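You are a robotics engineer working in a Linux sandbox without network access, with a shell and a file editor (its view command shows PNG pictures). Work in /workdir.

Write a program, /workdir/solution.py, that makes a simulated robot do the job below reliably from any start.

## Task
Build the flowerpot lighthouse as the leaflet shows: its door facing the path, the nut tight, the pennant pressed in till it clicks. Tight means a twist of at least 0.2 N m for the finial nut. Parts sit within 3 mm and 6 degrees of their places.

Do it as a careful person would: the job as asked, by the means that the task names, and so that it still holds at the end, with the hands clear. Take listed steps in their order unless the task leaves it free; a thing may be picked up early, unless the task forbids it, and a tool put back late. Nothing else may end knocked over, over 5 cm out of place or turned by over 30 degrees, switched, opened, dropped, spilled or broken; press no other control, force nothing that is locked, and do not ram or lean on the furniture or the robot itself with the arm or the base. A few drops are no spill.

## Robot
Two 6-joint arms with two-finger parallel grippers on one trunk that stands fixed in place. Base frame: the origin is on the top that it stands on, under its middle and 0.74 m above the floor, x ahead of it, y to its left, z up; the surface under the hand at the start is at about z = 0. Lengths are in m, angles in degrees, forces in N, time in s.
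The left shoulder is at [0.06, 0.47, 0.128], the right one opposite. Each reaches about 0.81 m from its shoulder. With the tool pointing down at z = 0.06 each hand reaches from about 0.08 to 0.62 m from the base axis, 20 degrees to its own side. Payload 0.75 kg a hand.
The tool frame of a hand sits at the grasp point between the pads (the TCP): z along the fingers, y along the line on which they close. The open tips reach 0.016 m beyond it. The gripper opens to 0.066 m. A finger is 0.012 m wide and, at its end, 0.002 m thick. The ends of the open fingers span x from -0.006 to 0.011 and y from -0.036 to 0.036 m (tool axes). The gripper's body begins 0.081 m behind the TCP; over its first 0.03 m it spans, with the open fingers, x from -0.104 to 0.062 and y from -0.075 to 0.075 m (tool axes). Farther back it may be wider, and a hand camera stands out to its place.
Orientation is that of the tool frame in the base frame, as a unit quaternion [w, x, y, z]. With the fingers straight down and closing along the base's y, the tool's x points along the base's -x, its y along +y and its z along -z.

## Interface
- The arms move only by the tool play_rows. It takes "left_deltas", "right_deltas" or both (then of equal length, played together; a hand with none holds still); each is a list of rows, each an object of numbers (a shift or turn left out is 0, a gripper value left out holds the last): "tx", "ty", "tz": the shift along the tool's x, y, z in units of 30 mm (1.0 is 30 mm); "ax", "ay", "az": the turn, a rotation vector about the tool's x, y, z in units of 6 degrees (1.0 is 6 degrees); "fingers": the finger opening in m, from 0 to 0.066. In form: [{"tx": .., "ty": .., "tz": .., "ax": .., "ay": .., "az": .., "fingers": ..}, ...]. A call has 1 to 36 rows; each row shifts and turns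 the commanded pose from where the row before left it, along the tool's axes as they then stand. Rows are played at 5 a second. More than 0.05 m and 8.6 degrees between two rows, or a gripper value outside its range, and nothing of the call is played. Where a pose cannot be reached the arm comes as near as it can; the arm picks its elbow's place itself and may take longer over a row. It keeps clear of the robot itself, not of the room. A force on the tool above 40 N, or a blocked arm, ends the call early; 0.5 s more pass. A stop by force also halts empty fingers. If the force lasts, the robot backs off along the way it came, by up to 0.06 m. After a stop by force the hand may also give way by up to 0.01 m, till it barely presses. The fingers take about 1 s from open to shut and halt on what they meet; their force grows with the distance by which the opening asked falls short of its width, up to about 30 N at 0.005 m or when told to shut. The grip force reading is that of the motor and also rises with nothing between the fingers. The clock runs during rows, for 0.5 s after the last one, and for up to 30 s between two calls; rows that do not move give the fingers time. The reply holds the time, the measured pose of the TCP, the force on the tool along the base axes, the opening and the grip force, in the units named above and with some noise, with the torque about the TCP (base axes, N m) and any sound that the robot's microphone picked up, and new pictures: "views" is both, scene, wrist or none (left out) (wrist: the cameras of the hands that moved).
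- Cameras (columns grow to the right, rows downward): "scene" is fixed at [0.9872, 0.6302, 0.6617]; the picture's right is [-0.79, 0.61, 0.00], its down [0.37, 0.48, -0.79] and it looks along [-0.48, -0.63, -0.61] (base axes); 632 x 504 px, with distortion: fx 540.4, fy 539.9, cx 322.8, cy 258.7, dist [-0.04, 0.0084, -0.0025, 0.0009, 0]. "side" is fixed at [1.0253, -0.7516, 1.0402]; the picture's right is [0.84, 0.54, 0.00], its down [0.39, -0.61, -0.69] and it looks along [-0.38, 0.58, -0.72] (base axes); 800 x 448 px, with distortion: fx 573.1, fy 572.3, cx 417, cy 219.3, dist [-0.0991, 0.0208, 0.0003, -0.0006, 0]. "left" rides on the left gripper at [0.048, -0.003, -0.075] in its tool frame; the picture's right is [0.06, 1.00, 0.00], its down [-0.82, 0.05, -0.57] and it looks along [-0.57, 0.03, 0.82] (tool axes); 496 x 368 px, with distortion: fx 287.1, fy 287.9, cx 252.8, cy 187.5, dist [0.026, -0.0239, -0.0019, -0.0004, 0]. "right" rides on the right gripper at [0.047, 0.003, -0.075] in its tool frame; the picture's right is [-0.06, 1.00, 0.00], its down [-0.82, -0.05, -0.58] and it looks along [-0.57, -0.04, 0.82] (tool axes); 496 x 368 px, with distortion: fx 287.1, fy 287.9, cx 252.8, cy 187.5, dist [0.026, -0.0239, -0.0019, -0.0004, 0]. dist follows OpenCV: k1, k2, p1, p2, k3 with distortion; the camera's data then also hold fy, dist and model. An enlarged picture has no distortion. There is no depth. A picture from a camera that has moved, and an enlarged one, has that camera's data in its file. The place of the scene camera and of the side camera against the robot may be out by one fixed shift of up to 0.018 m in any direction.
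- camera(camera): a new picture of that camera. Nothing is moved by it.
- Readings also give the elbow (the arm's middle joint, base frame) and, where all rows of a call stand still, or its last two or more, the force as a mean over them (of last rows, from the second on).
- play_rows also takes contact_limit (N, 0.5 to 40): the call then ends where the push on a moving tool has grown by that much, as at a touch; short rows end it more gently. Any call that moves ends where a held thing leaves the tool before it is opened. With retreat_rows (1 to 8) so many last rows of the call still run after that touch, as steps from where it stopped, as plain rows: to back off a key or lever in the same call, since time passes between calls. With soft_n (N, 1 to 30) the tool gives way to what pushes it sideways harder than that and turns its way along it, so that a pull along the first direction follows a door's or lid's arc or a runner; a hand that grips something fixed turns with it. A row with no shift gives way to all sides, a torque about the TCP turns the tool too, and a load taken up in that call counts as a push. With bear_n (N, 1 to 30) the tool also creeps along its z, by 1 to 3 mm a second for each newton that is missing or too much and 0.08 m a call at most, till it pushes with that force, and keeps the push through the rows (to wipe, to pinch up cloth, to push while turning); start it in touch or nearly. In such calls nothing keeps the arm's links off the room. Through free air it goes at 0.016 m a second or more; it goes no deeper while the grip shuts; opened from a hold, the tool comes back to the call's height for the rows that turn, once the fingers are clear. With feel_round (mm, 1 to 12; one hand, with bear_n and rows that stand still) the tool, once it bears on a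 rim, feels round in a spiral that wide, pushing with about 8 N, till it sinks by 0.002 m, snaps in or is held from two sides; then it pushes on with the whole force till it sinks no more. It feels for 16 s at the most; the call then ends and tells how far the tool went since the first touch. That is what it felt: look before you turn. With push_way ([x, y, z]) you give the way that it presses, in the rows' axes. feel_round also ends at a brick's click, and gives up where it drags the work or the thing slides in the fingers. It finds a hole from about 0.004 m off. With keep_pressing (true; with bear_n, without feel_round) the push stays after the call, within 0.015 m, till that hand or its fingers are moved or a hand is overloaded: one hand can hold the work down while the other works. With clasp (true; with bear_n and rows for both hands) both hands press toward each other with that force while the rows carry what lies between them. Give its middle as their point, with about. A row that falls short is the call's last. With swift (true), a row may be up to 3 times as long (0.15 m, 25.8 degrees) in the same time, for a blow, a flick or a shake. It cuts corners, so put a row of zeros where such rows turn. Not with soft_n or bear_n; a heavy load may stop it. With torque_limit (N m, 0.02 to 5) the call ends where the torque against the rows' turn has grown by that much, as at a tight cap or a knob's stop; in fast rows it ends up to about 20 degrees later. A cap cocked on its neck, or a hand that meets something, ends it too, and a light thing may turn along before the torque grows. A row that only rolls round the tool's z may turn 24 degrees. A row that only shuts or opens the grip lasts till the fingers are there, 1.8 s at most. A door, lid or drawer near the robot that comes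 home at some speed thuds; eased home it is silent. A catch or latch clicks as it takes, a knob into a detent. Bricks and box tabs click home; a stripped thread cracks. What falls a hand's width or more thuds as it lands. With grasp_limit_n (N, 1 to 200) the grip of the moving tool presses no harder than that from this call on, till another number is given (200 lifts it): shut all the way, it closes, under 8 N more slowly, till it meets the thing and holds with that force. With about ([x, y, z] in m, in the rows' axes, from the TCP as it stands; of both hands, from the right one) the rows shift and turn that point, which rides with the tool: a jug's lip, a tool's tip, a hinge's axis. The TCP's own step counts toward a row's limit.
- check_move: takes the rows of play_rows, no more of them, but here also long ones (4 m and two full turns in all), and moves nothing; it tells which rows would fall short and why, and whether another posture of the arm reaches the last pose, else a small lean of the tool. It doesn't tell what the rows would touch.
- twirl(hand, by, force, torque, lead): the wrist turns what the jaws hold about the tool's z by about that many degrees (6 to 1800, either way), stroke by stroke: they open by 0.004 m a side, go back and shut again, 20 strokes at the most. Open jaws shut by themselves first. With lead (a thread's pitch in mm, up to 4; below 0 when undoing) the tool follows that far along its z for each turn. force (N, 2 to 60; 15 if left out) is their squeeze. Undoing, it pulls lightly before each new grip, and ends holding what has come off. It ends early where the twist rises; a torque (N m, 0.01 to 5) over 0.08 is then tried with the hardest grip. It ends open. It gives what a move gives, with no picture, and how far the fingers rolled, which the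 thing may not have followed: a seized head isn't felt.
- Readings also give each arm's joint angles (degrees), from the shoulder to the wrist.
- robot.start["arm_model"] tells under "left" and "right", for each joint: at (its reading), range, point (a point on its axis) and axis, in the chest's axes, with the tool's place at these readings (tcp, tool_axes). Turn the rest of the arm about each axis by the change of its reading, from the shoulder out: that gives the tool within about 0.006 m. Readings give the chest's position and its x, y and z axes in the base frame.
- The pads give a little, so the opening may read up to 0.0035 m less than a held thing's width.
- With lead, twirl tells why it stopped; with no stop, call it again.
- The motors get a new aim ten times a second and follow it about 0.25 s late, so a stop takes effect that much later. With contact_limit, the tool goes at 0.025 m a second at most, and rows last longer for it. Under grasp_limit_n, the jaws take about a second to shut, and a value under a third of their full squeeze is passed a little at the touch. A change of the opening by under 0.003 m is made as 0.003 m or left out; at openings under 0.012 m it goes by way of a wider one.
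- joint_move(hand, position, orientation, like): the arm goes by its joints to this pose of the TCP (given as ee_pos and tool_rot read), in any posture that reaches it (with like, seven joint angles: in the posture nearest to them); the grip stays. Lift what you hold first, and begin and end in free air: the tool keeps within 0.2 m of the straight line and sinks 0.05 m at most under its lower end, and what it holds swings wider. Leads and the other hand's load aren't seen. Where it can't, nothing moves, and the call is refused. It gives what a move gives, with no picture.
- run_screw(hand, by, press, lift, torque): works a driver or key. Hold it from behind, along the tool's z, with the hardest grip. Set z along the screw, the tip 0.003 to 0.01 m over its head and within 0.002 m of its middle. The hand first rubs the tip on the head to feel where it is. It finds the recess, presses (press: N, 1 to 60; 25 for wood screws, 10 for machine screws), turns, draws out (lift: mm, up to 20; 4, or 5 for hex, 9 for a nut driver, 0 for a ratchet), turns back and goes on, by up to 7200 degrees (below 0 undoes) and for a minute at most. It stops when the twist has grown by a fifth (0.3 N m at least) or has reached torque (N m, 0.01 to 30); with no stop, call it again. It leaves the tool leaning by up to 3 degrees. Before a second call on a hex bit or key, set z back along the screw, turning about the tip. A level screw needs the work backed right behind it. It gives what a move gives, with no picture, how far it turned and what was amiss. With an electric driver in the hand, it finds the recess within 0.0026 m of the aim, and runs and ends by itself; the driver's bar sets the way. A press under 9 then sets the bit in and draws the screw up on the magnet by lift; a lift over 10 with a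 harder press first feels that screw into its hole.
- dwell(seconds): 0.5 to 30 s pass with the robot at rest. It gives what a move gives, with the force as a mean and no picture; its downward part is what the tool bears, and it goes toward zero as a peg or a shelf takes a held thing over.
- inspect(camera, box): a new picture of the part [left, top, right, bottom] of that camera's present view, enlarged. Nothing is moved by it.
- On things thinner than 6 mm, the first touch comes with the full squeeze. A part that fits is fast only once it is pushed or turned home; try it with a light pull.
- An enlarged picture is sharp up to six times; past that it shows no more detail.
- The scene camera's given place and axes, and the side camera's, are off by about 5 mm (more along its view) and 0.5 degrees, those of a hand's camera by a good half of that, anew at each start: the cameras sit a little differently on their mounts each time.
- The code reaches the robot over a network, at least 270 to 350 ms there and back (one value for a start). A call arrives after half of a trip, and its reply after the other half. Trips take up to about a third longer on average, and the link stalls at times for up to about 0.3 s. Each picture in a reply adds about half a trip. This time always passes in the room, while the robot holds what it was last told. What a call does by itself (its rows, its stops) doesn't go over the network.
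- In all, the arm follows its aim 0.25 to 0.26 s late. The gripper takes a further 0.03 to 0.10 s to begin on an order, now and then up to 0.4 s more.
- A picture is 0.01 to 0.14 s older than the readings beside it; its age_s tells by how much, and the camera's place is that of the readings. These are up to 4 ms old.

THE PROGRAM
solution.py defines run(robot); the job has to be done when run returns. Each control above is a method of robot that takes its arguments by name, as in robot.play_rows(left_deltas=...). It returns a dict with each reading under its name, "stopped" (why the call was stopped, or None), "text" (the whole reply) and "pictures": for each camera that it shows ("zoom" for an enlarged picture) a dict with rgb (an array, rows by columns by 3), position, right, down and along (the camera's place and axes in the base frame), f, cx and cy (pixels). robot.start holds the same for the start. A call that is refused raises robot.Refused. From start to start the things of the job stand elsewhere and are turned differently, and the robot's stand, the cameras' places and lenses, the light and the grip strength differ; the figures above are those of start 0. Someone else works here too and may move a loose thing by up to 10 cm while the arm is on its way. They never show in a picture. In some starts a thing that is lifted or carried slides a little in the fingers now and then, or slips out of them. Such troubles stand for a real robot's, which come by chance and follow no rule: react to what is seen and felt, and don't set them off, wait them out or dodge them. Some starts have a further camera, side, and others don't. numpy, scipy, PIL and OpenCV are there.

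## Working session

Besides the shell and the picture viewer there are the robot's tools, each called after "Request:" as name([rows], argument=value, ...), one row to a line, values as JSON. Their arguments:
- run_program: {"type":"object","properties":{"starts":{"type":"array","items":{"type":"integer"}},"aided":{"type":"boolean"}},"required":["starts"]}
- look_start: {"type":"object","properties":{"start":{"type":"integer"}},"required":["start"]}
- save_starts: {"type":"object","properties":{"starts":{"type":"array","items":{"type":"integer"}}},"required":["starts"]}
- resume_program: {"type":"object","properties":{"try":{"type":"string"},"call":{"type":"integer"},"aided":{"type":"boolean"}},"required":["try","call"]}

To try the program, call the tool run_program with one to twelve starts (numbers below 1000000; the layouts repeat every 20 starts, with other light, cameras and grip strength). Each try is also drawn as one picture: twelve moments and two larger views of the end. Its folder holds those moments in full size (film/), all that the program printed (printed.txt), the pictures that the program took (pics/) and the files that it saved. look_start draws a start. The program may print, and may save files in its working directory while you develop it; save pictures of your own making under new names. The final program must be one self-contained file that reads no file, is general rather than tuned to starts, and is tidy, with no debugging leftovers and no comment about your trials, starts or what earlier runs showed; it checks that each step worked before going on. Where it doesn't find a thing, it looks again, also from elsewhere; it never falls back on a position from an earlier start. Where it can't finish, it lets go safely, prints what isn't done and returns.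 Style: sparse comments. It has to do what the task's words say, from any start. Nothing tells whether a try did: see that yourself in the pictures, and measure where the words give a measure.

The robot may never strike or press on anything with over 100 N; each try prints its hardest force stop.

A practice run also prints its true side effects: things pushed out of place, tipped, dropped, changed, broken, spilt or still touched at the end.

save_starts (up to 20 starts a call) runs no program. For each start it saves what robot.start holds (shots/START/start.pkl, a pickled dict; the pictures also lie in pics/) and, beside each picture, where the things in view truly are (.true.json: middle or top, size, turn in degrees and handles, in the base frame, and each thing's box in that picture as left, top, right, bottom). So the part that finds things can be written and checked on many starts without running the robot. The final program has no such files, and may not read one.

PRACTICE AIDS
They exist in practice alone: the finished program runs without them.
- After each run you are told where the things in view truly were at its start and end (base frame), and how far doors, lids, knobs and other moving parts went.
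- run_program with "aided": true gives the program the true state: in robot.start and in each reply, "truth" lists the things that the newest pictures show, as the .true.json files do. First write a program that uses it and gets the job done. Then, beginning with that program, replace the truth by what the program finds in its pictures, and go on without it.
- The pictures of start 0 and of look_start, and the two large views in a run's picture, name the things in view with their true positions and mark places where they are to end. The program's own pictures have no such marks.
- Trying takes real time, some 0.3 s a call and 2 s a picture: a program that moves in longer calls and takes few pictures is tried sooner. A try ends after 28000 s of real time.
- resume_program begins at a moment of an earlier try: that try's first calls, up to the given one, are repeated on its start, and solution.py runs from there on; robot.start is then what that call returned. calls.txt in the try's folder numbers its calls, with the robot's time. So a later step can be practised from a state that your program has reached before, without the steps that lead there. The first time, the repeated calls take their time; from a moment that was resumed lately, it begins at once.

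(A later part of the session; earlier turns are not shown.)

```bash
cd /workdir; ls; ls src dev runs; wc -l src/*.py dev/*.py
```

```text
dev
mont.py
pics
runs
shots
solution.py
src
start0
dev:
dims.json
dims0.py
errfit.py
fitdims.py
grip.py
grip2.py
kin0.py
load.py
rec.py
tools.py
wrist.pkl
wristcal.py

runs:
002_start12
003_start12
004_start12
005_start10
005_start8
006_start1
006_start12
007_start1
008_start1
009_start1
011_start1
011_start25
012_start3
013_start3

src:
a_geom.py
b_shapes.py
c_vision.py
d_arm.py
  270 src/a_geom.py
   76 src/b_shapes.py
  242 src/c_vision.py
  243 src/d_arm.py
   29 dev/dims0.py
   29 dev/errfit.py
   71 dev/fitdims.py
   37 dev/grip.py
   37 dev/grip2.py
   44 dev/kin0.py
    3 dev/load.py
    3 dev/rec.py
   16 dev/tools.py
   18 dev/wristcal.py
 1118 total
```

```bash
cd /workdir; cat src/a_geom.py src/b_shapes.py
```

```text
"""Builds the flowerpot lighthouse with two leaning hands, guided by shape models fitted to the pictures."""
import itertools

import cv2
import numpy as np
from scipy.linalg import block_diag
from scipy.spatial import ConvexHull
from scipy.spatial.transform import Rotation

cv2.setNumThreads(1)
MM, DEG = 1e-3, np.pi / 180
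UP = np.array([0.0, 0.0, 1.0])
RNG = np.random.default_rng(0)
norm, inv = np.linalg.norm, np.linalg.inv


class Trouble(Exception):
    """A step did not work out."""


# ---------------------------------------------------------------- poses

def rx(a):
    c, s = np.cos(a), np.sin(a)
    return np.array([[1, 0, 0], [0, c, -s], [0, s, c]])


def ry(a):
    c, s = np.cos(a), np.sin(a)
    return np.array([[c, 0, s], [0, 1, 0], [-s, 0, c]])


def rz(a):
    c, s = np.cos(a), np.sin(a)
    return np.array([[c, -s, 0], [s, c, 0], [0, 0, 1]])


def pose(R=None, p=(0, 0, 0)):
    M = np.eye(4)
    if R is not None:
        M[:3, :3] = R
    M[:3, 3] = p
    return M


def rot(v):
    return cv2.Rodrigues(np.asarray(v, float))[0]


def rotvec(R):
    return Rotation.from_matrix(R).as_rotvec()


def unit(v):
    return v / (norm(v, axis=-1, keepdims=True) + 1e-12)


def wrap(a):
    return (a + np.pi) % (2 * np.pi) - np.pi


def carry(M, points):
    return points @ M[:3, :3].T + M[:3, 3]


def shifted(M, d):
    return pose(M[:3, :3], M[:3, 3] + d)


def nudged(M, d):
    """M shifted by d[:3] and turned about its own origin by d[3:], both in base axes."""
    return pose(rot(d[3:]) @ M[:3, :3], M[:3, 3] + d[:3])


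def gap(A, B):
    """The nudge that takes A to B."""
    return np.r_[B[:3, 3] - A[:3, 3], rotvec(B[:3, :3] @ A[:3, :3].T)]


def turned_about(M, R, point):
    return pose(R @ M[:3, :3], point + R @ (M[:3, 3] - point))


def swing(a, b):
    """The shortest rotation that takes direction a to direction b."""
    axis = np.cross(a, b)
    if norm(axis) < 1e-9 and a @ b < 0:
        axis = np.cross(a, [0.6, 0.8, 0.01]) * 1e-6
    return rot(unit(axis) * np.arctan2(norm(axis), a @ b))


def tilt_of(M):
    return np.arccos(np.clip(M[2, 2], -1, 1))


def yaw_of(M):
    R = swing(M[:3, 2], UP) @ M[:3, :3]
    return np.arctan2(R[1, 0], R[0, 0])


def spread(shift, turn):
    """Standard deviations of a nudge, from mm and degrees."""
    return np.r_[np.ones(3) * shift * MM, np.ones(3) * turn * DEG]


# ---------------------------------------------------------------- shapes

class Lathe:
    """A solid of revolution; rows of (radius, height, paint up to the next row) in mm run anticlockwise."""
    CELL, RIM = 0.25 * MM, 3 * MM

    def __init__(self, rows, at=(0, 0, 0)):
        self.rz = np.array([r[:2] for r in rows], float) * MM
        self.paint = [r[2] for r in rows]
        self.at = np.array(at, float) * MM
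        self.step = np.roll(self.rz, -1, 0) - self.rz
        self.normal = unit(self.step[:, ::-1] * [1, -1])
        self.real = self.rz[:, 0] + np.roll(self.rz[:, 0], -1) > 0
        bend = np.sum(self.normal * np.roll(self.normal, 1, 0), 1)
        self.crease = (bend < np.cos(38 * DEG)) | (np.array(self.paint) != np.roll(self.paint, 1))
        self.low = np.array([0, self.rz[:, 1].min() - self.RIM])
        self.field = None
        r = self.rz[:, 0].max()
        self.box = self.at + [[-r, -r, self.rz[:, 1].min()], [r, r, self.rz[:, 1].max()]]

    def distance(self, points):
        if self.field is None:
            size = np.ceil((self.rz.max(0) + self.RIM - self.low) / self.CELL).astype(int) + 1
            grid = self.low + np.stack(np.indices(size), -1) * self.CELL
            near, inside = np.full(size, 1.0), np.zeros(size, bool)
            for a, d in zip(self.rz[self.real], self.step[self.real]):
                t = np.clip((grid - a) @ d / (d @ d), 0, 1)
                near = np.minimum(near, norm(grid - a - t[..., None] * d, axis=-1))
                if d[1]:
                    t = (grid[..., 1] + 1e-7 - a[1]) / d[1]
                    inside ^= (t >= 0) & (t < 1) & (a[0] + t * d[0] > grid[..., 0])
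            self.field = np.where(inside, -near, near).astype(np.float32)
        p = points - self.at
        i = np.hypot(p[..., 0], p[..., 1]) / self.CELL
        j = (p[..., 2] - self.low[1]) / self.CELL
        ic, jc = np.minimum(i, self.field.shape[0] - 1), np.clip(j, 0, self.field.shape[1] - 1)
        return self.field[(ic + 0.5).astype(int), (jc + 0.5).astype(int)] + np.hypot(i - ic, j - jc) * self.CELL

    def outline(self, eye, pitch):
        eye = eye - self.at
        reach, side = np.hypot(eye[0], eye[1]) + 1e-9, np.arctan2(eye[1], eye[0])
        points, tangents = [], []
        for k, (r, z) in enumerate(self.rz):
            if r > 0:
                n = int(np.clip(2 * np.pi * r / pitch, 10, 120))
                a = (np.arange(n) + 0.37 * k) * 2 * np.pi / n
                f0, f1 = (m[0] * (reach * np.cos(a - side) - r) + m[1] * (eye[2] - z) > 0
                          for m in self.normal[[k - 1, k]])
                a = a[(f0 | f1) if self.crease[k] else (f0 != f1)]
                points.append(np.c_[r * np.cos(a), r * np.sin(a), 0 * a + z])
                tangents.append(np.c_[-np.sin(a), np.cos(a), 0 * a])
            (nr, nz), (dr, dz) = self.normal[k], self.step[k]
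            if self.real[k] and nr > 0.05 and abs(c := (nr * r - nz * (eye[2] - z)) / (nr * reach)) < 1:
                n = int(np.hypot(dr, dz) / pitch + 0.6)
                t = (np.arange(n) + 0.5) / max(n, 1)
                for a in (side - np.arccos(c), side + np.arccos(c)):
                    points.append(np.c_[(r + t * dr) * np.cos(a), (r + t * dr) * np.sin(a), z + t * dz])
                    tangents.append(np.tile(unit(np.array([dr * np.cos(a), dr * np.sin(a), dz])), (n, 1)))
        return np.vstack(points) + self.at, np.vstack(tangents)

    def skin(self, pitch):
        for k in np.flatnonzero(self.real):
            n = int(norm(self.step[k]) / pitch + 1)
            for r, z in self.rz[k] + np.outer((np.arange(n) + 0.5) / n, self.step[k]):
                m = int(2 * np.pi * r / pitch + 3)
                a = (np.arange(m) + z / pitch * 0.4) * 2 * np.pi / m
                out = np.c_[np.cos(a), np.sin(a), 0 * a]
                yield self.at + out * r + UP * z, out * self.normal[k, 0] + UP * self.normal[k, 1], self.paint[k]


class Block:
    """A convex solid, from its corners in mm."""

    def __init__(self, corners, paint):
        self.corners, self.paint = np.array(corners, float) * MM, paint
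        hull = ConvexHull(self.corners)
        self.faces = [(self.corners[s], e[:3]) for s, e in zip(hull.simplices, hull.equations)]
        self.planes = np.unique(hull.equations.round(7), axis=0)
        edges = [(np.delete(s, k), hull.equations[[i, j], :3]) for i, s in enumerate(hull.simplices)
                 for k, j in enumerate(hull.neighbors[i]) if i < j]
        self.edges = [(self.corners[ends], n) for ends, n in edges if n[0] @ n[1] < 0.999]
        self.box = np.array([self.corners.min(0), self.corners.max(0)])

    def distance(self, points):
        return (points @ self.planes[:, :3].T + self.planes[:, 3]).max(-1)

    def outline(self, eye, pitch):
        points, tangents = [np.zeros((0, 3))], [np.zeros((0, 3))]
        for (a, b), normals in self.edges:
            front = normals @ (eye - a) > 0
            if front.sum() == 1 or front.all() and normals[0] @ normals[1] < 0.85:
                n = int(norm(b - a) / pitch + 0.4)
                points.append(a + np.outer((np.arange(n) + 0.5) / max(n, 1), b - a))
                tangents.append(np.tile(unit(b - a), (n, 1)))
        return np.vstack(points), np.vstack(tangents)

    def skin(self, pitch):
        for (a, b, c), normal in self.faces:
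            n = int(norm(np.cross(b - a, c - a)) / 2 / pitch ** 2 + 1)
            u = (0.5 + np.outer(np.arange(n) + 1, [0.7549, 0.5698])) % 1
            u[u.sum(1) > 1] = 1 - u[u.sum(1) > 1]
            yield a + u @ [b - a, c - a], np.tile(normal, (n, 1)), self.paint


class Mark:
    """A painted line on a surface, from its points in mm."""

    def __init__(self, points, normal):
        self.points, self.normal = np.array(points, float) * MM, np.array(normal, float)

    def outline(self, eye, pitch):
        steps = np.diff(self.points, axis=0)
        run = np.r_[0, np.cumsum(norm(steps, axis=1))]
        at = np.arange(pitch / 2, run[-1], pitch)
        if unit(eye - self.points[0]) @ self.normal < 0.25:
            at = at[:0]
        k = np.searchsorted(run, at) - 1
        return self.points[k] + unit(steps[k]) * (at - run[k])[:, None], unit(steps[k])


class Shape:
    def __init__(self, *solids, marks=(), clear=False):
        self.solids, self.marks, self.clear = solids, tuple(marks), clear
        boxes = np.array([s.box for s in solids])
        self.box = np.array([boxes[:, 0].min(0), boxes[:, 1].max(0)])
        self.middle, self.size = self.box.mean(0), norm(self.box[1] - self.box[0]) / 2
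        self.skins = {}

    def distance(self, points):
        return np.min([s.distance(points) for s in self.solids], 0)

    def outline(self, eye, pitch):
        return [np.vstack(x) for x in zip(*(s.outline(eye, pitch) for s in self.solids + self.marks))]

    def skin(self, pitch):
        """Points, normals and paints all over the surface."""
        if pitch not in self.skins:
            rows = [row for s in self.solids for row in s.skin(pitch)]
            points, normals = np.vstack([r[0] for r in rows]), np.vstack([r[1] for r in rows])
            paints = np.concatenate([[r[2]] * len(r[0]) for r in rows])
            bare = self.distance(points + normals * 0.5 * MM) > 0
            self.skins[pitch] = points[bare], normals[bare], paints[bare]
        return self.skins[pitch]

    def hides(self, points, eye, depth=0.3 * MM):
        hidden = np.zeros(len(points), bool)
        ray = unit(eye - points) + 1e-12
        for solid in () if self.clear else self.solids:
            ends = (solid.box[:, None] + np.array([depth, -depth])[:, None, None] - points) / ray
            near = np.maximum(ends.min(0).max(1), 0.5 * MM if depth > 0 else 2.5 * MM)
            far = np.minimum(ends.max(0).min(1), norm(eye - points, axis=1))
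            k = np.flatnonzero((far > near) & ~hidden)
            if len(k):
                t = near[k, None] + (far - near)[k, None] * np.linspace(0.02, 1, 40) ** 1.2
                hidden[k] = (solid.distance(points[k, None] + t[..., None] * ray[k, None]) < -depth).any(1)
        return hidden


def brick(xs, ys, zs, paint="black"):
    return Block(list(itertools.product(xs, ys, zs)), paint)


def oval(x, y, z, a, b):
    t = np.linspace(0, 2 * np.pi, 25)
    return Mark(np.c_[x + a * np.cos(t), y + b * np.sin(t), z + 0 * t], UP)


def turned(paint, *rows, at=(0, 0, 0)):
    return Lathe([(*row, paint)[:3] for row in rows], at)


def pot(height, rim, top, paint, rim_paint, marks=()):
    band = top + 4 * (rim - 1.8 - top) / (height - 9.6)
    return Shape(turned("clay", (rim - 5, 0), (rim, 0, rim_paint), (rim, 9.6, rim_paint), (rim - 1.8, 9.6, paint),
                        (band, height - 4), (top, height), (4.6, height), (4.6, height - 4), (top - 3, height - 4)),
                 marks=marks)


def on_large_pot(x, z):
    return x, -np.sqrt((38.6 - (z - 9.6) * 0.227) ** 2 - x * x), z


def window(y):
    return Mark([(-6, y, 12), (6, y, 12), (6, y, 22), (-6, y, 22), (-6, y, 12)], (0, np.sign(y), 0))


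DOOR = Mark([on_large_pot(x, z) for x, z in ((-9.4, 11), (-9.4, 35), (-8, 38.7), (-4.4, 40.2), (4.4, 40.2),
                                             (8, 38.7), (9.4, 35), (9.4, 11))], (0, -1, 0.2))
PLATE, ROD_TOP, BOARD = 22 * MM, 230 * MM, 8 * MM
TREE_HOLE, HUT_PLACE = np.array([-69.5, -18.5, 22]) * MM, np.array([71, -12, 22]) * MM
SHAPES = {
    "base": Shape(brick((-100, 100), (-72, 72), (0, 22), "green"),
                  turned("steel", (0, 22), (3.9, 22), (3.9, 229.2), (3.1, 230), (0, 230)),
                  *[turned("cream", (0, 0), (3, 0), (3, 8.2), (2, 9.2), (0, 9.2), at=(71, y, 22)) for y in (1, -25)],
                  marks=[oval(-69.5, -18.5, 22, 5.4, 5.4), oval(-1, -46.4, 22, 10, 3.9),
                         oval(1.2, -55.7, 22, 10, 3.9), oval(-1, -65.1, 22, 10, 3.9)]),
    "large": pot(62, 40, 26.4, "white", "black", [DOOR]),
    "medium": pot(54, 35, 22.9, "red", "red"),
    "small": pot(46, 30, 19.3, "white", "white"),
    "spacer": Shape(turned("cream", (6.1, 0), (9.5, 0), (9.5, 38), (6.1, 38), (4.6, 36.5), (4.6, 1.5))),
    "saucer": Shape(turned("black", (4.6, 0), (29, 0), (29, 13.5), (25.1, 13.5), (25.1, 4.5), (4.6, 4.5))),
    "bead": Shape(turned("yellow", (6.1, 0), (9, 0), (11.4, 5), (11.4, 17), (9, 22), (6.1, 22), (4.6, 20.5),
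                         (4.6, 1.5))),
    "tube": Shape(turned("brass", (16, 0), (19.2, 0), (19.2, 3, "glass"), (19.2, 29), (19.2, 32), (16, 32, "glass")),
                  clear=True),
    "roof": Shape(turned("red", (4.6, 0), (15, 0), (15, 3), (25, 3), (25, 11), (4.6, 17.2))),
    "tree": Shape(turned("pine", (0, 0, "cream"), (3.9, 0, "cream"), (3.9, 10, "brown"), (4.8, 10, "brown"),
                         (4.8, 17), (9.7, 17), (13, 20), (13, 30), (9.1, 38.7), (10.5, 39), (1, 62), (0, 62))),
    "nut": Shape(turned("brass", (4.5, 0), (12.9, 0), (12.9, 11), (8, 11), (8, 26), (5.4, 26), (4.2, 24.8),
                        (4.2, 1))),
    "pennant": Shape(turned("brass", (0, 0), (2.9, 0), (3.9, 1), (3.9, 11), (6.5, 11), (6.5, 22), (2.7, 25),
                            (2.7, 48), (0, 48)),
                     Block([(x, y, z) for x, z in ((2.7, 31), (2.7, 47), (29, 39)) for y in (-0.6, 0.6)], "blue")),
    "hut": Shape(brick((-16, 16), (-24.5, 24.5), (0, 26), "wood"),
                 Block([(x, y, z) for x, z in ((-16, 26), (16, 26), (0, 39)) for y in (-24.7, 24.7)], "blue")),
    "board": Shape(brick((-120, 120), (-140, 140), (0, 8), "wood")),
    "rack": Shape(brick((-65, 65), (-14, 14), (0, 15), "brown")),
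}


def finger(side):
    blade = ((-1.4, 0, 16), (-1.4, 1, 16), (8.2, 0, 16), (8.2, 1, 16), (-26.7, 7.2, -56), (-26.7, 26.5, -56),
             (-20.7, 24.3, -39), (19, 6.4, -36.2), (19, 24.3, -36.2), (19, 7.2, -60), (19, 26.5, -60))
    lobe = [(x, y, z) for x, z in ((19, -36), (27, -43), (30.5, -50), (27, -58), (10, -60)) for y in (7.2, 26.5)]
    foot = list(itertools.product((-18, 18), (7.2, 24.5), (-79, -60)))
    return Shape(*[Block(np.array(corners) * (1, side, 1), "black") for corners in (blade, lobe, foot)])


def prism(outline, half_width):
    return Block([(x, y, z) for x, z in outline for y in (-half_width, half_width)], "black")


FINGERS = {side: finger(side) for side in (-1, 1)}
FINGER_TIP = np.array([[-1.4, 0, 16], [8.2, 0, 16]]) * MM
PALM = Shape(brick((-18, 18), (-76, 76), (-103, -79)), brick((-31, 27), (-22, 22), (-140, -90)),
             prism(((-102, -102), (-112, -127), (-76, -146), (-64, -122)), 22),
             prism(((-76, -146), (-64, -118), (-31, -112), (-31, -142)), 18),
             prism(((40, -81), (50, -71), (64, -80), (55, -95), (27, -90)), 12),
             brick((-27, 27), (-30, 30), (-225, -140)))
LINKS = {1: Shape(brick((-22, 22), (-32, 32), (-25, 270)), brick((-22, 85), (-32, 32), (270, 325))),
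         2: Shape(brick((-24, 24), (-32, 32), (0, 200))), 3: Shape(brick((-24, 24), (-30, 30), (0, 110)))}
```

```bash
cd /workdir; cat src/c_vision.py
```

```text
# ---------------------------------------------------------------- fitting shapes to pictures

class Frame:
    """The pose of a camera, of a hand or, with a shape, of a thing; it rides along with its parent."""

    def __init__(self, at, shape=None, name="", parent=None):
        self.shape, self.name, self.parent = shape, name, parent
        self.pose = at

    @property
    def pose(self):
        return self.parent.pose @ self.local if self.parent else self.local

    @pose.setter
    def pose(self, at):
        self.local = inv(self.parent.pose) @ at if self.parent else np.array(at)

    @property
    def middle(self):
        return carry(self.pose, self.shape.middle) if self.shape else self.pose[:3, 3]

    def ride(self, parent):
        at, self.parent = self.pose, parent
        self.pose = at

    def lineage(self):
        return [self] + (self.parent.lineage() if self.parent else [])

    def distance(self, points):
        at = self.pose
        return self.shape.distance((points - at[:3, 3]) @ at[:3, :3])


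def covariance(sigma, axes=np.eye(3), lever=np.zeros(3)):
    """The covariance of a frame's nudge, from standard deviations along some axes at a point away from its origin."""
    T = np.block([[axes, np.cross(lever, axes.T).T], [np.zeros((3, 3)), axes]]) * sigma
    return T @ T.T


def camera_pose(picture):
    axes = np.c_[picture["right"], picture["down"], picture["along"]]
    return pose(Rotation.from_matrix(axes).as_matrix(), picture["position"])


class View:
    """An undistorted picture, its camera's frame and the things that are known to stand in the way."""

    def __init__(self, picture, camera, screens=()):
        self.camera, self.screens = camera, list(screens)
        self.f = np.array([picture["f"], picture.get("fy", picture["f"])])
        self.c = np.array([picture["cx"], picture["cy"]])
        self.rgb = np.ascontiguousarray(picture["rgb"])
        if picture.get("dist") is not None:
            K = np.array([[self.f[0], 0, self.c[0]], [0, self.f[1], self.c[1]], [0, 0, 1]])
            self.rgb = cv2.undistort(self.rgb, K, np.array(picture["dist"], float))
        self.size = np.array(self.rgb.shape[1::-1])
        self.cache = {}

    @property
    def eye(self):
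        return self.camera.pose[:3, 3]

    def local(self, points):
        return (points - self.eye) @ self.camera.pose[:3, :3]

    def project(self, points):
        p = self.local(points)
        return p[..., :2] / np.maximum(p[..., 2:], 1e-3) * self.f + self.c

    def ray(self, pixel):
        return unit(self.camera.pose[:3, :3] @ np.r_[(pixel - self.c) / self.f, 1])

    def on_level(self, pixel, z):
        ray = self.ray(pixel)
        return self.eye + ray * (z - self.eye[2]) / ray[2]

    def shows(self, points, margin=3):
        u = self.project(points)
        return ((u > margin) & (u < self.size - 1 - margin)).all(-1) & (self.local(points)[..., 2] > 0.02)

    def pixel(self, point):
        """The width of a pixel at that point."""
        return max(self.local(point)[2], 0.04) / self.f[0]

    def tone(self):
        """Log brightness and two colour differences, so that an edge counts alike in light and shade."""
        if "tone" not in self.cache:
            rgb = cv2.GaussianBlur(self.rgb.astype(np.float32), (0, 0), 0.8)
            mix = np.array([[0.3, 0.45, 0.25], [0.8, -0.8, 0], [0.35, 0.35, -0.7]], np.float32)
            self.cache["tone"] = cv2.transform(np.log(rgb + 0.25 * rgb.mean() + 5), mix)
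        return self.cache["tone"]

    def edge_maps(self, level):
        """Edge strength in eight directions, widened and shrunk by 2 ** level."""
        if level not in self.cache:
            if level == 0:
                gx, gy = (cv2.Sobel(self.tone(), cv2.CV_32F, *d, scale=1 / 8) for d in ((1, 0), (0, 1)))
                xx, xy, yy = (cv2.transform(a * b, np.ones((1, 3))) for a, b in ((gx, gx), (gx, gy), (gy, gy)))
                power = xx + yy + 1e-9
                strength = power / (power + self.faint() ** 2)
                c2, s2 = (xx - yy) / power, 2 * xy / power
                maps = [strength * np.maximum(c2 * np.float32(np.cos(a)) + s2 * np.float32(np.sin(a)), 0)
                        for a in np.arange(8) * np.pi / 4]
            else:
                maps = [cv2.pyrDown(cv2.dilate(m, np.ones((3, 3)))) for m in self.edge_maps(level - 1)]
            self.cache[level] = np.array(maps) if level else (np.array(maps) * 255).astype(np.uint8)
        return self.cache[level]

    def faint(self):
        """The step in tone per pixel that just stands out from the grain."""
        if "faint" not in self.cache:
            grain = np.median(norm(np.diff(self.tone()[::4], axis=1), axis=2))
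            self.cache["faint"] = float(0.012 + 2.5 * grain)
        return self.cache["faint"]

    def unhidden(self, points, things, own=None):
        keep = self.shows(points)
        for thing in list(things) + self.screens:
            k = np.flatnonzero(keep)
            ray, to = unit(points[k] - self.eye), thing.middle - self.eye
            k = k[to @ to - (ray @ to) ** 2 < thing.shape.size ** 2]
            if len(k):
                back = inv(thing.pose)
                depth = 0.3 * MM if thing is own else -0.2 * MM
                keep[k] = ~thing.shape.hides(carry(back, points[k]), carry(back, self.eye), depth)
        return keep

    def outline(self, thing, others=(), count=260):
        """Points on the visible edges of a thing, and the edges' normals in the picture."""
        pitch = max(3 * self.pixel(thing.middle), thing.shape.size * 16 / count)
        points, tangents = thing.shape.outline(carry(inv(thing.pose), self.eye), pitch)
        points, tangents = carry(thing.pose, points), tangents @ thing.pose[:3, :3].T
        keep = self.unhidden(points, [thing] + [o for o in others if o is not thing], thing)
        keep &= np.abs(np.sum(tangents * unit(points - self.eye), 1)) < 0.97
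        points, tangents = points[keep], tangents[keep]
        along = unit(self.project(points + tangents * 1e-4) - self.project(points))
        return points, along[:, ::-1] * [1, -1]

    def find_edges(self, points, normals, reach):
        """For each point the offset in pixels of the likeliest edge along its normal, and how clear that is."""
        steps = np.arange(-np.ceil(reach) - 2, np.ceil(reach) + 3)
        line = self.project(points)[:, None] + normals[:, None] * steps[:, None]
        across = normals[:, None, ::-1] * [1.3, -1.3]
        tone = sum(cv2.remap(self.tone(), (line + k * across).astype(np.float32), None, cv2.INTER_LINEAR,
                             borderMode=cv2.BORDER_REPLICATE) for k in (-1, 0, 1)) / 3
        slope = norm(tone[:, 2:] - tone[:, :-2], axis=2) / 2
        before, mid, after, steps = slope[:, :-2], slope[:, 1:-1], slope[:, 2:], steps[2:-2]
        clear = mid ** 2 / (mid ** 2 + self.faint() ** 2) * ((mid >= before) & (mid > after))
        best = np.arange(len(points)), np.argmax(clear * mid ** 0.25 * np.exp(-(steps / reach) ** 2), 1)
        fine = (after - before)[best] / (2 * (2 * mid - before - after)[best].clip(1e-6))
        return steps[best[1]] + fine.clip(-0.5, 0.5), clear[best]

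    def pull(self, points, normals):
        """How fast each point moves along its normal in the picture as it moves in space."""
        p = self.local(points)
        n = normals * self.f / p[:, 2:]
        return np.c_[n, -np.sum(n * p[:, :2], 1) / p[:, 2]] @ self.camera.pose[:3, :3].T


def fit(things, views, free, others=(), reaches=(6, 4, 3, 2), means=None):
    """Moves the free frames (frame: spread or covariance of its prior) till the things lie on the views' edges."""
    slot = {frame: slice(6 * k, 6 * k + 6) for k, frame in enumerate(free)}
    means = {frame: frame.local for frame in free} | (means or {})
    prior = block_diag(*[inv(s if s.ndim == 2 else covariance(s)) for s in free.values()])
    for reach in reaches:
        rows, offsets, weights = [np.zeros((0, len(prior)))], [[]], [[]]
        for view, thing in itertools.product(views, things):
            signs = {f: (f in thing.lineage()) - (f in view.camera.lineage()) for f in free}
            if not any(signs.values()) or not view.shows(thing.middle, -thing.shape.size / view.pixel(thing.middle)):
                continue
            points, normals = view.outline(thing, [*things, *others])
            if len(points) < 6:
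                continue
            offset, clear = view.find_edges(points, normals, reach)
            pull, row = view.pull(points, normals), np.zeros((len(points), len(prior)))
            for frame, sign in signs.items():
                if sign:
                    row[:, slot[frame]] = sign * np.c_[pull, np.cross(points - frame.pose[:3, 3], pull)]
            noise = 0.5 + (0.15 * MM / view.pixel(thing.middle)) ** 2
            rows.append(row)
            offsets.append(offset)
            weights.append(clear / noise / (1 + len(points) / 60))
        J, offset, weight = np.vstack(rows), np.concatenate(offsets), np.concatenate(weights)
        home = np.concatenate([gap(f.pose, f.parent.pose @ means[f] if f.parent else means[f]) for f in free])
        step = np.zeros(len(prior))
        for scale in reach * np.array([1, 0.6, 0.4, 0.3]) + 0.3:
            w = weight / (1 + ((offset - J @ step) / scale) ** 2) ** 2
            H = J.T @ (J * w[:, None]) + prior
            step = np.linalg.solve(H, J.T @ (w * offset) + prior @ home)
        for frame in sorted(free, key=lambda f: -len(f.lineage())):
            frame.pose = nudged(frame.pose, step[slot[frame]])
    doubt = inv(H)
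    return {frame: doubt[s, s] for frame, s in slot.items()}


def match(thing, views, others=()):
    """The share of a thing's visible edges that the views bear out, and how many points of them were in view."""
    hits = [np.zeros(0)]
    for view in views:
        points, normals = view.outline(thing, others)
        if len(points):
            offset, clear = view.find_edges(points, normals, 3)
            hits.append(clear * np.exp(-(offset / (1.2 + 0.25 * MM / view.pixel(thing.middle))) ** 2))
    hits = np.concatenate(hits)
    return hits.sum() / (len(hits) + 10), len(hits)


def hunt(frame, things, views, sigma, others=(), tries=600):
    """A coarse random search for the pose of one frame, a thing's or a camera's."""
    centre, sets = frame.middle, []
    for view in views:
        found = [view.outline(t, [*things, *others], 120) for t in things]
        points, normals = (np.vstack(x) for x in zip(*found))
        if len(points) > 5:
            k = RNG.permutation(len(points))[:200]
            bins = np.round(np.arctan2(normals[k, 1], normals[k, 0]) * 8 / np.pi).astype(int) % 8
            pull = [view.pull(points[k], np.tile(axis, (len(k), 1))) for axis in np.eye(2)]
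            J = np.array([np.c_[g, np.cross(points[k] - centre, g)] for g in pull]) * (1 if frame.shape else -1)
            sets.append((view, view.project(points[k]).T, (J * sigma).astype(np.float32), bins))
    if not sets:
        return
    cloud = RNG.normal(size=(3 * tries, 6)).astype(np.float32)
    cloud[0], width = 0, 0.4
    while True:
        score, blur = -0.004 * np.sum(cloud ** 2, 1), 0
        for view, u, J, bins in sets:
            jitter = width * np.sqrt(np.mean(J ** 2) * 6)
            level, blur = int(np.clip(np.log2(jitter / 1.2), 0, 3)), max(blur, jitter)
            maps = view.edge_maps(level)
            x, y = (((u[a] + cloud @ J[a].T) / 2 ** level + 0.5).astype(int).clip(0, maps.shape[2 - a] - 1)
                    for a in (0, 1))
            score += maps[bins, y, x].sum(1) / (255 * sum(len(s[3]) for s in sets))
        best = cloud[np.argsort(-score)[:tries // 25]]
        if blur < 1.2:
            break
        width *= 0.6
        cloud = np.vstack([best, best[RNG.integers(len(best), size=tries)]
                           + (RNG.normal(size=(tries, 6)) * width).astype(np.float32)])
    step = best[0] * sigma
    frame.pose = shifted(turned_about(frame.pose, rot(step[3:]), centre), step[:3])
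```

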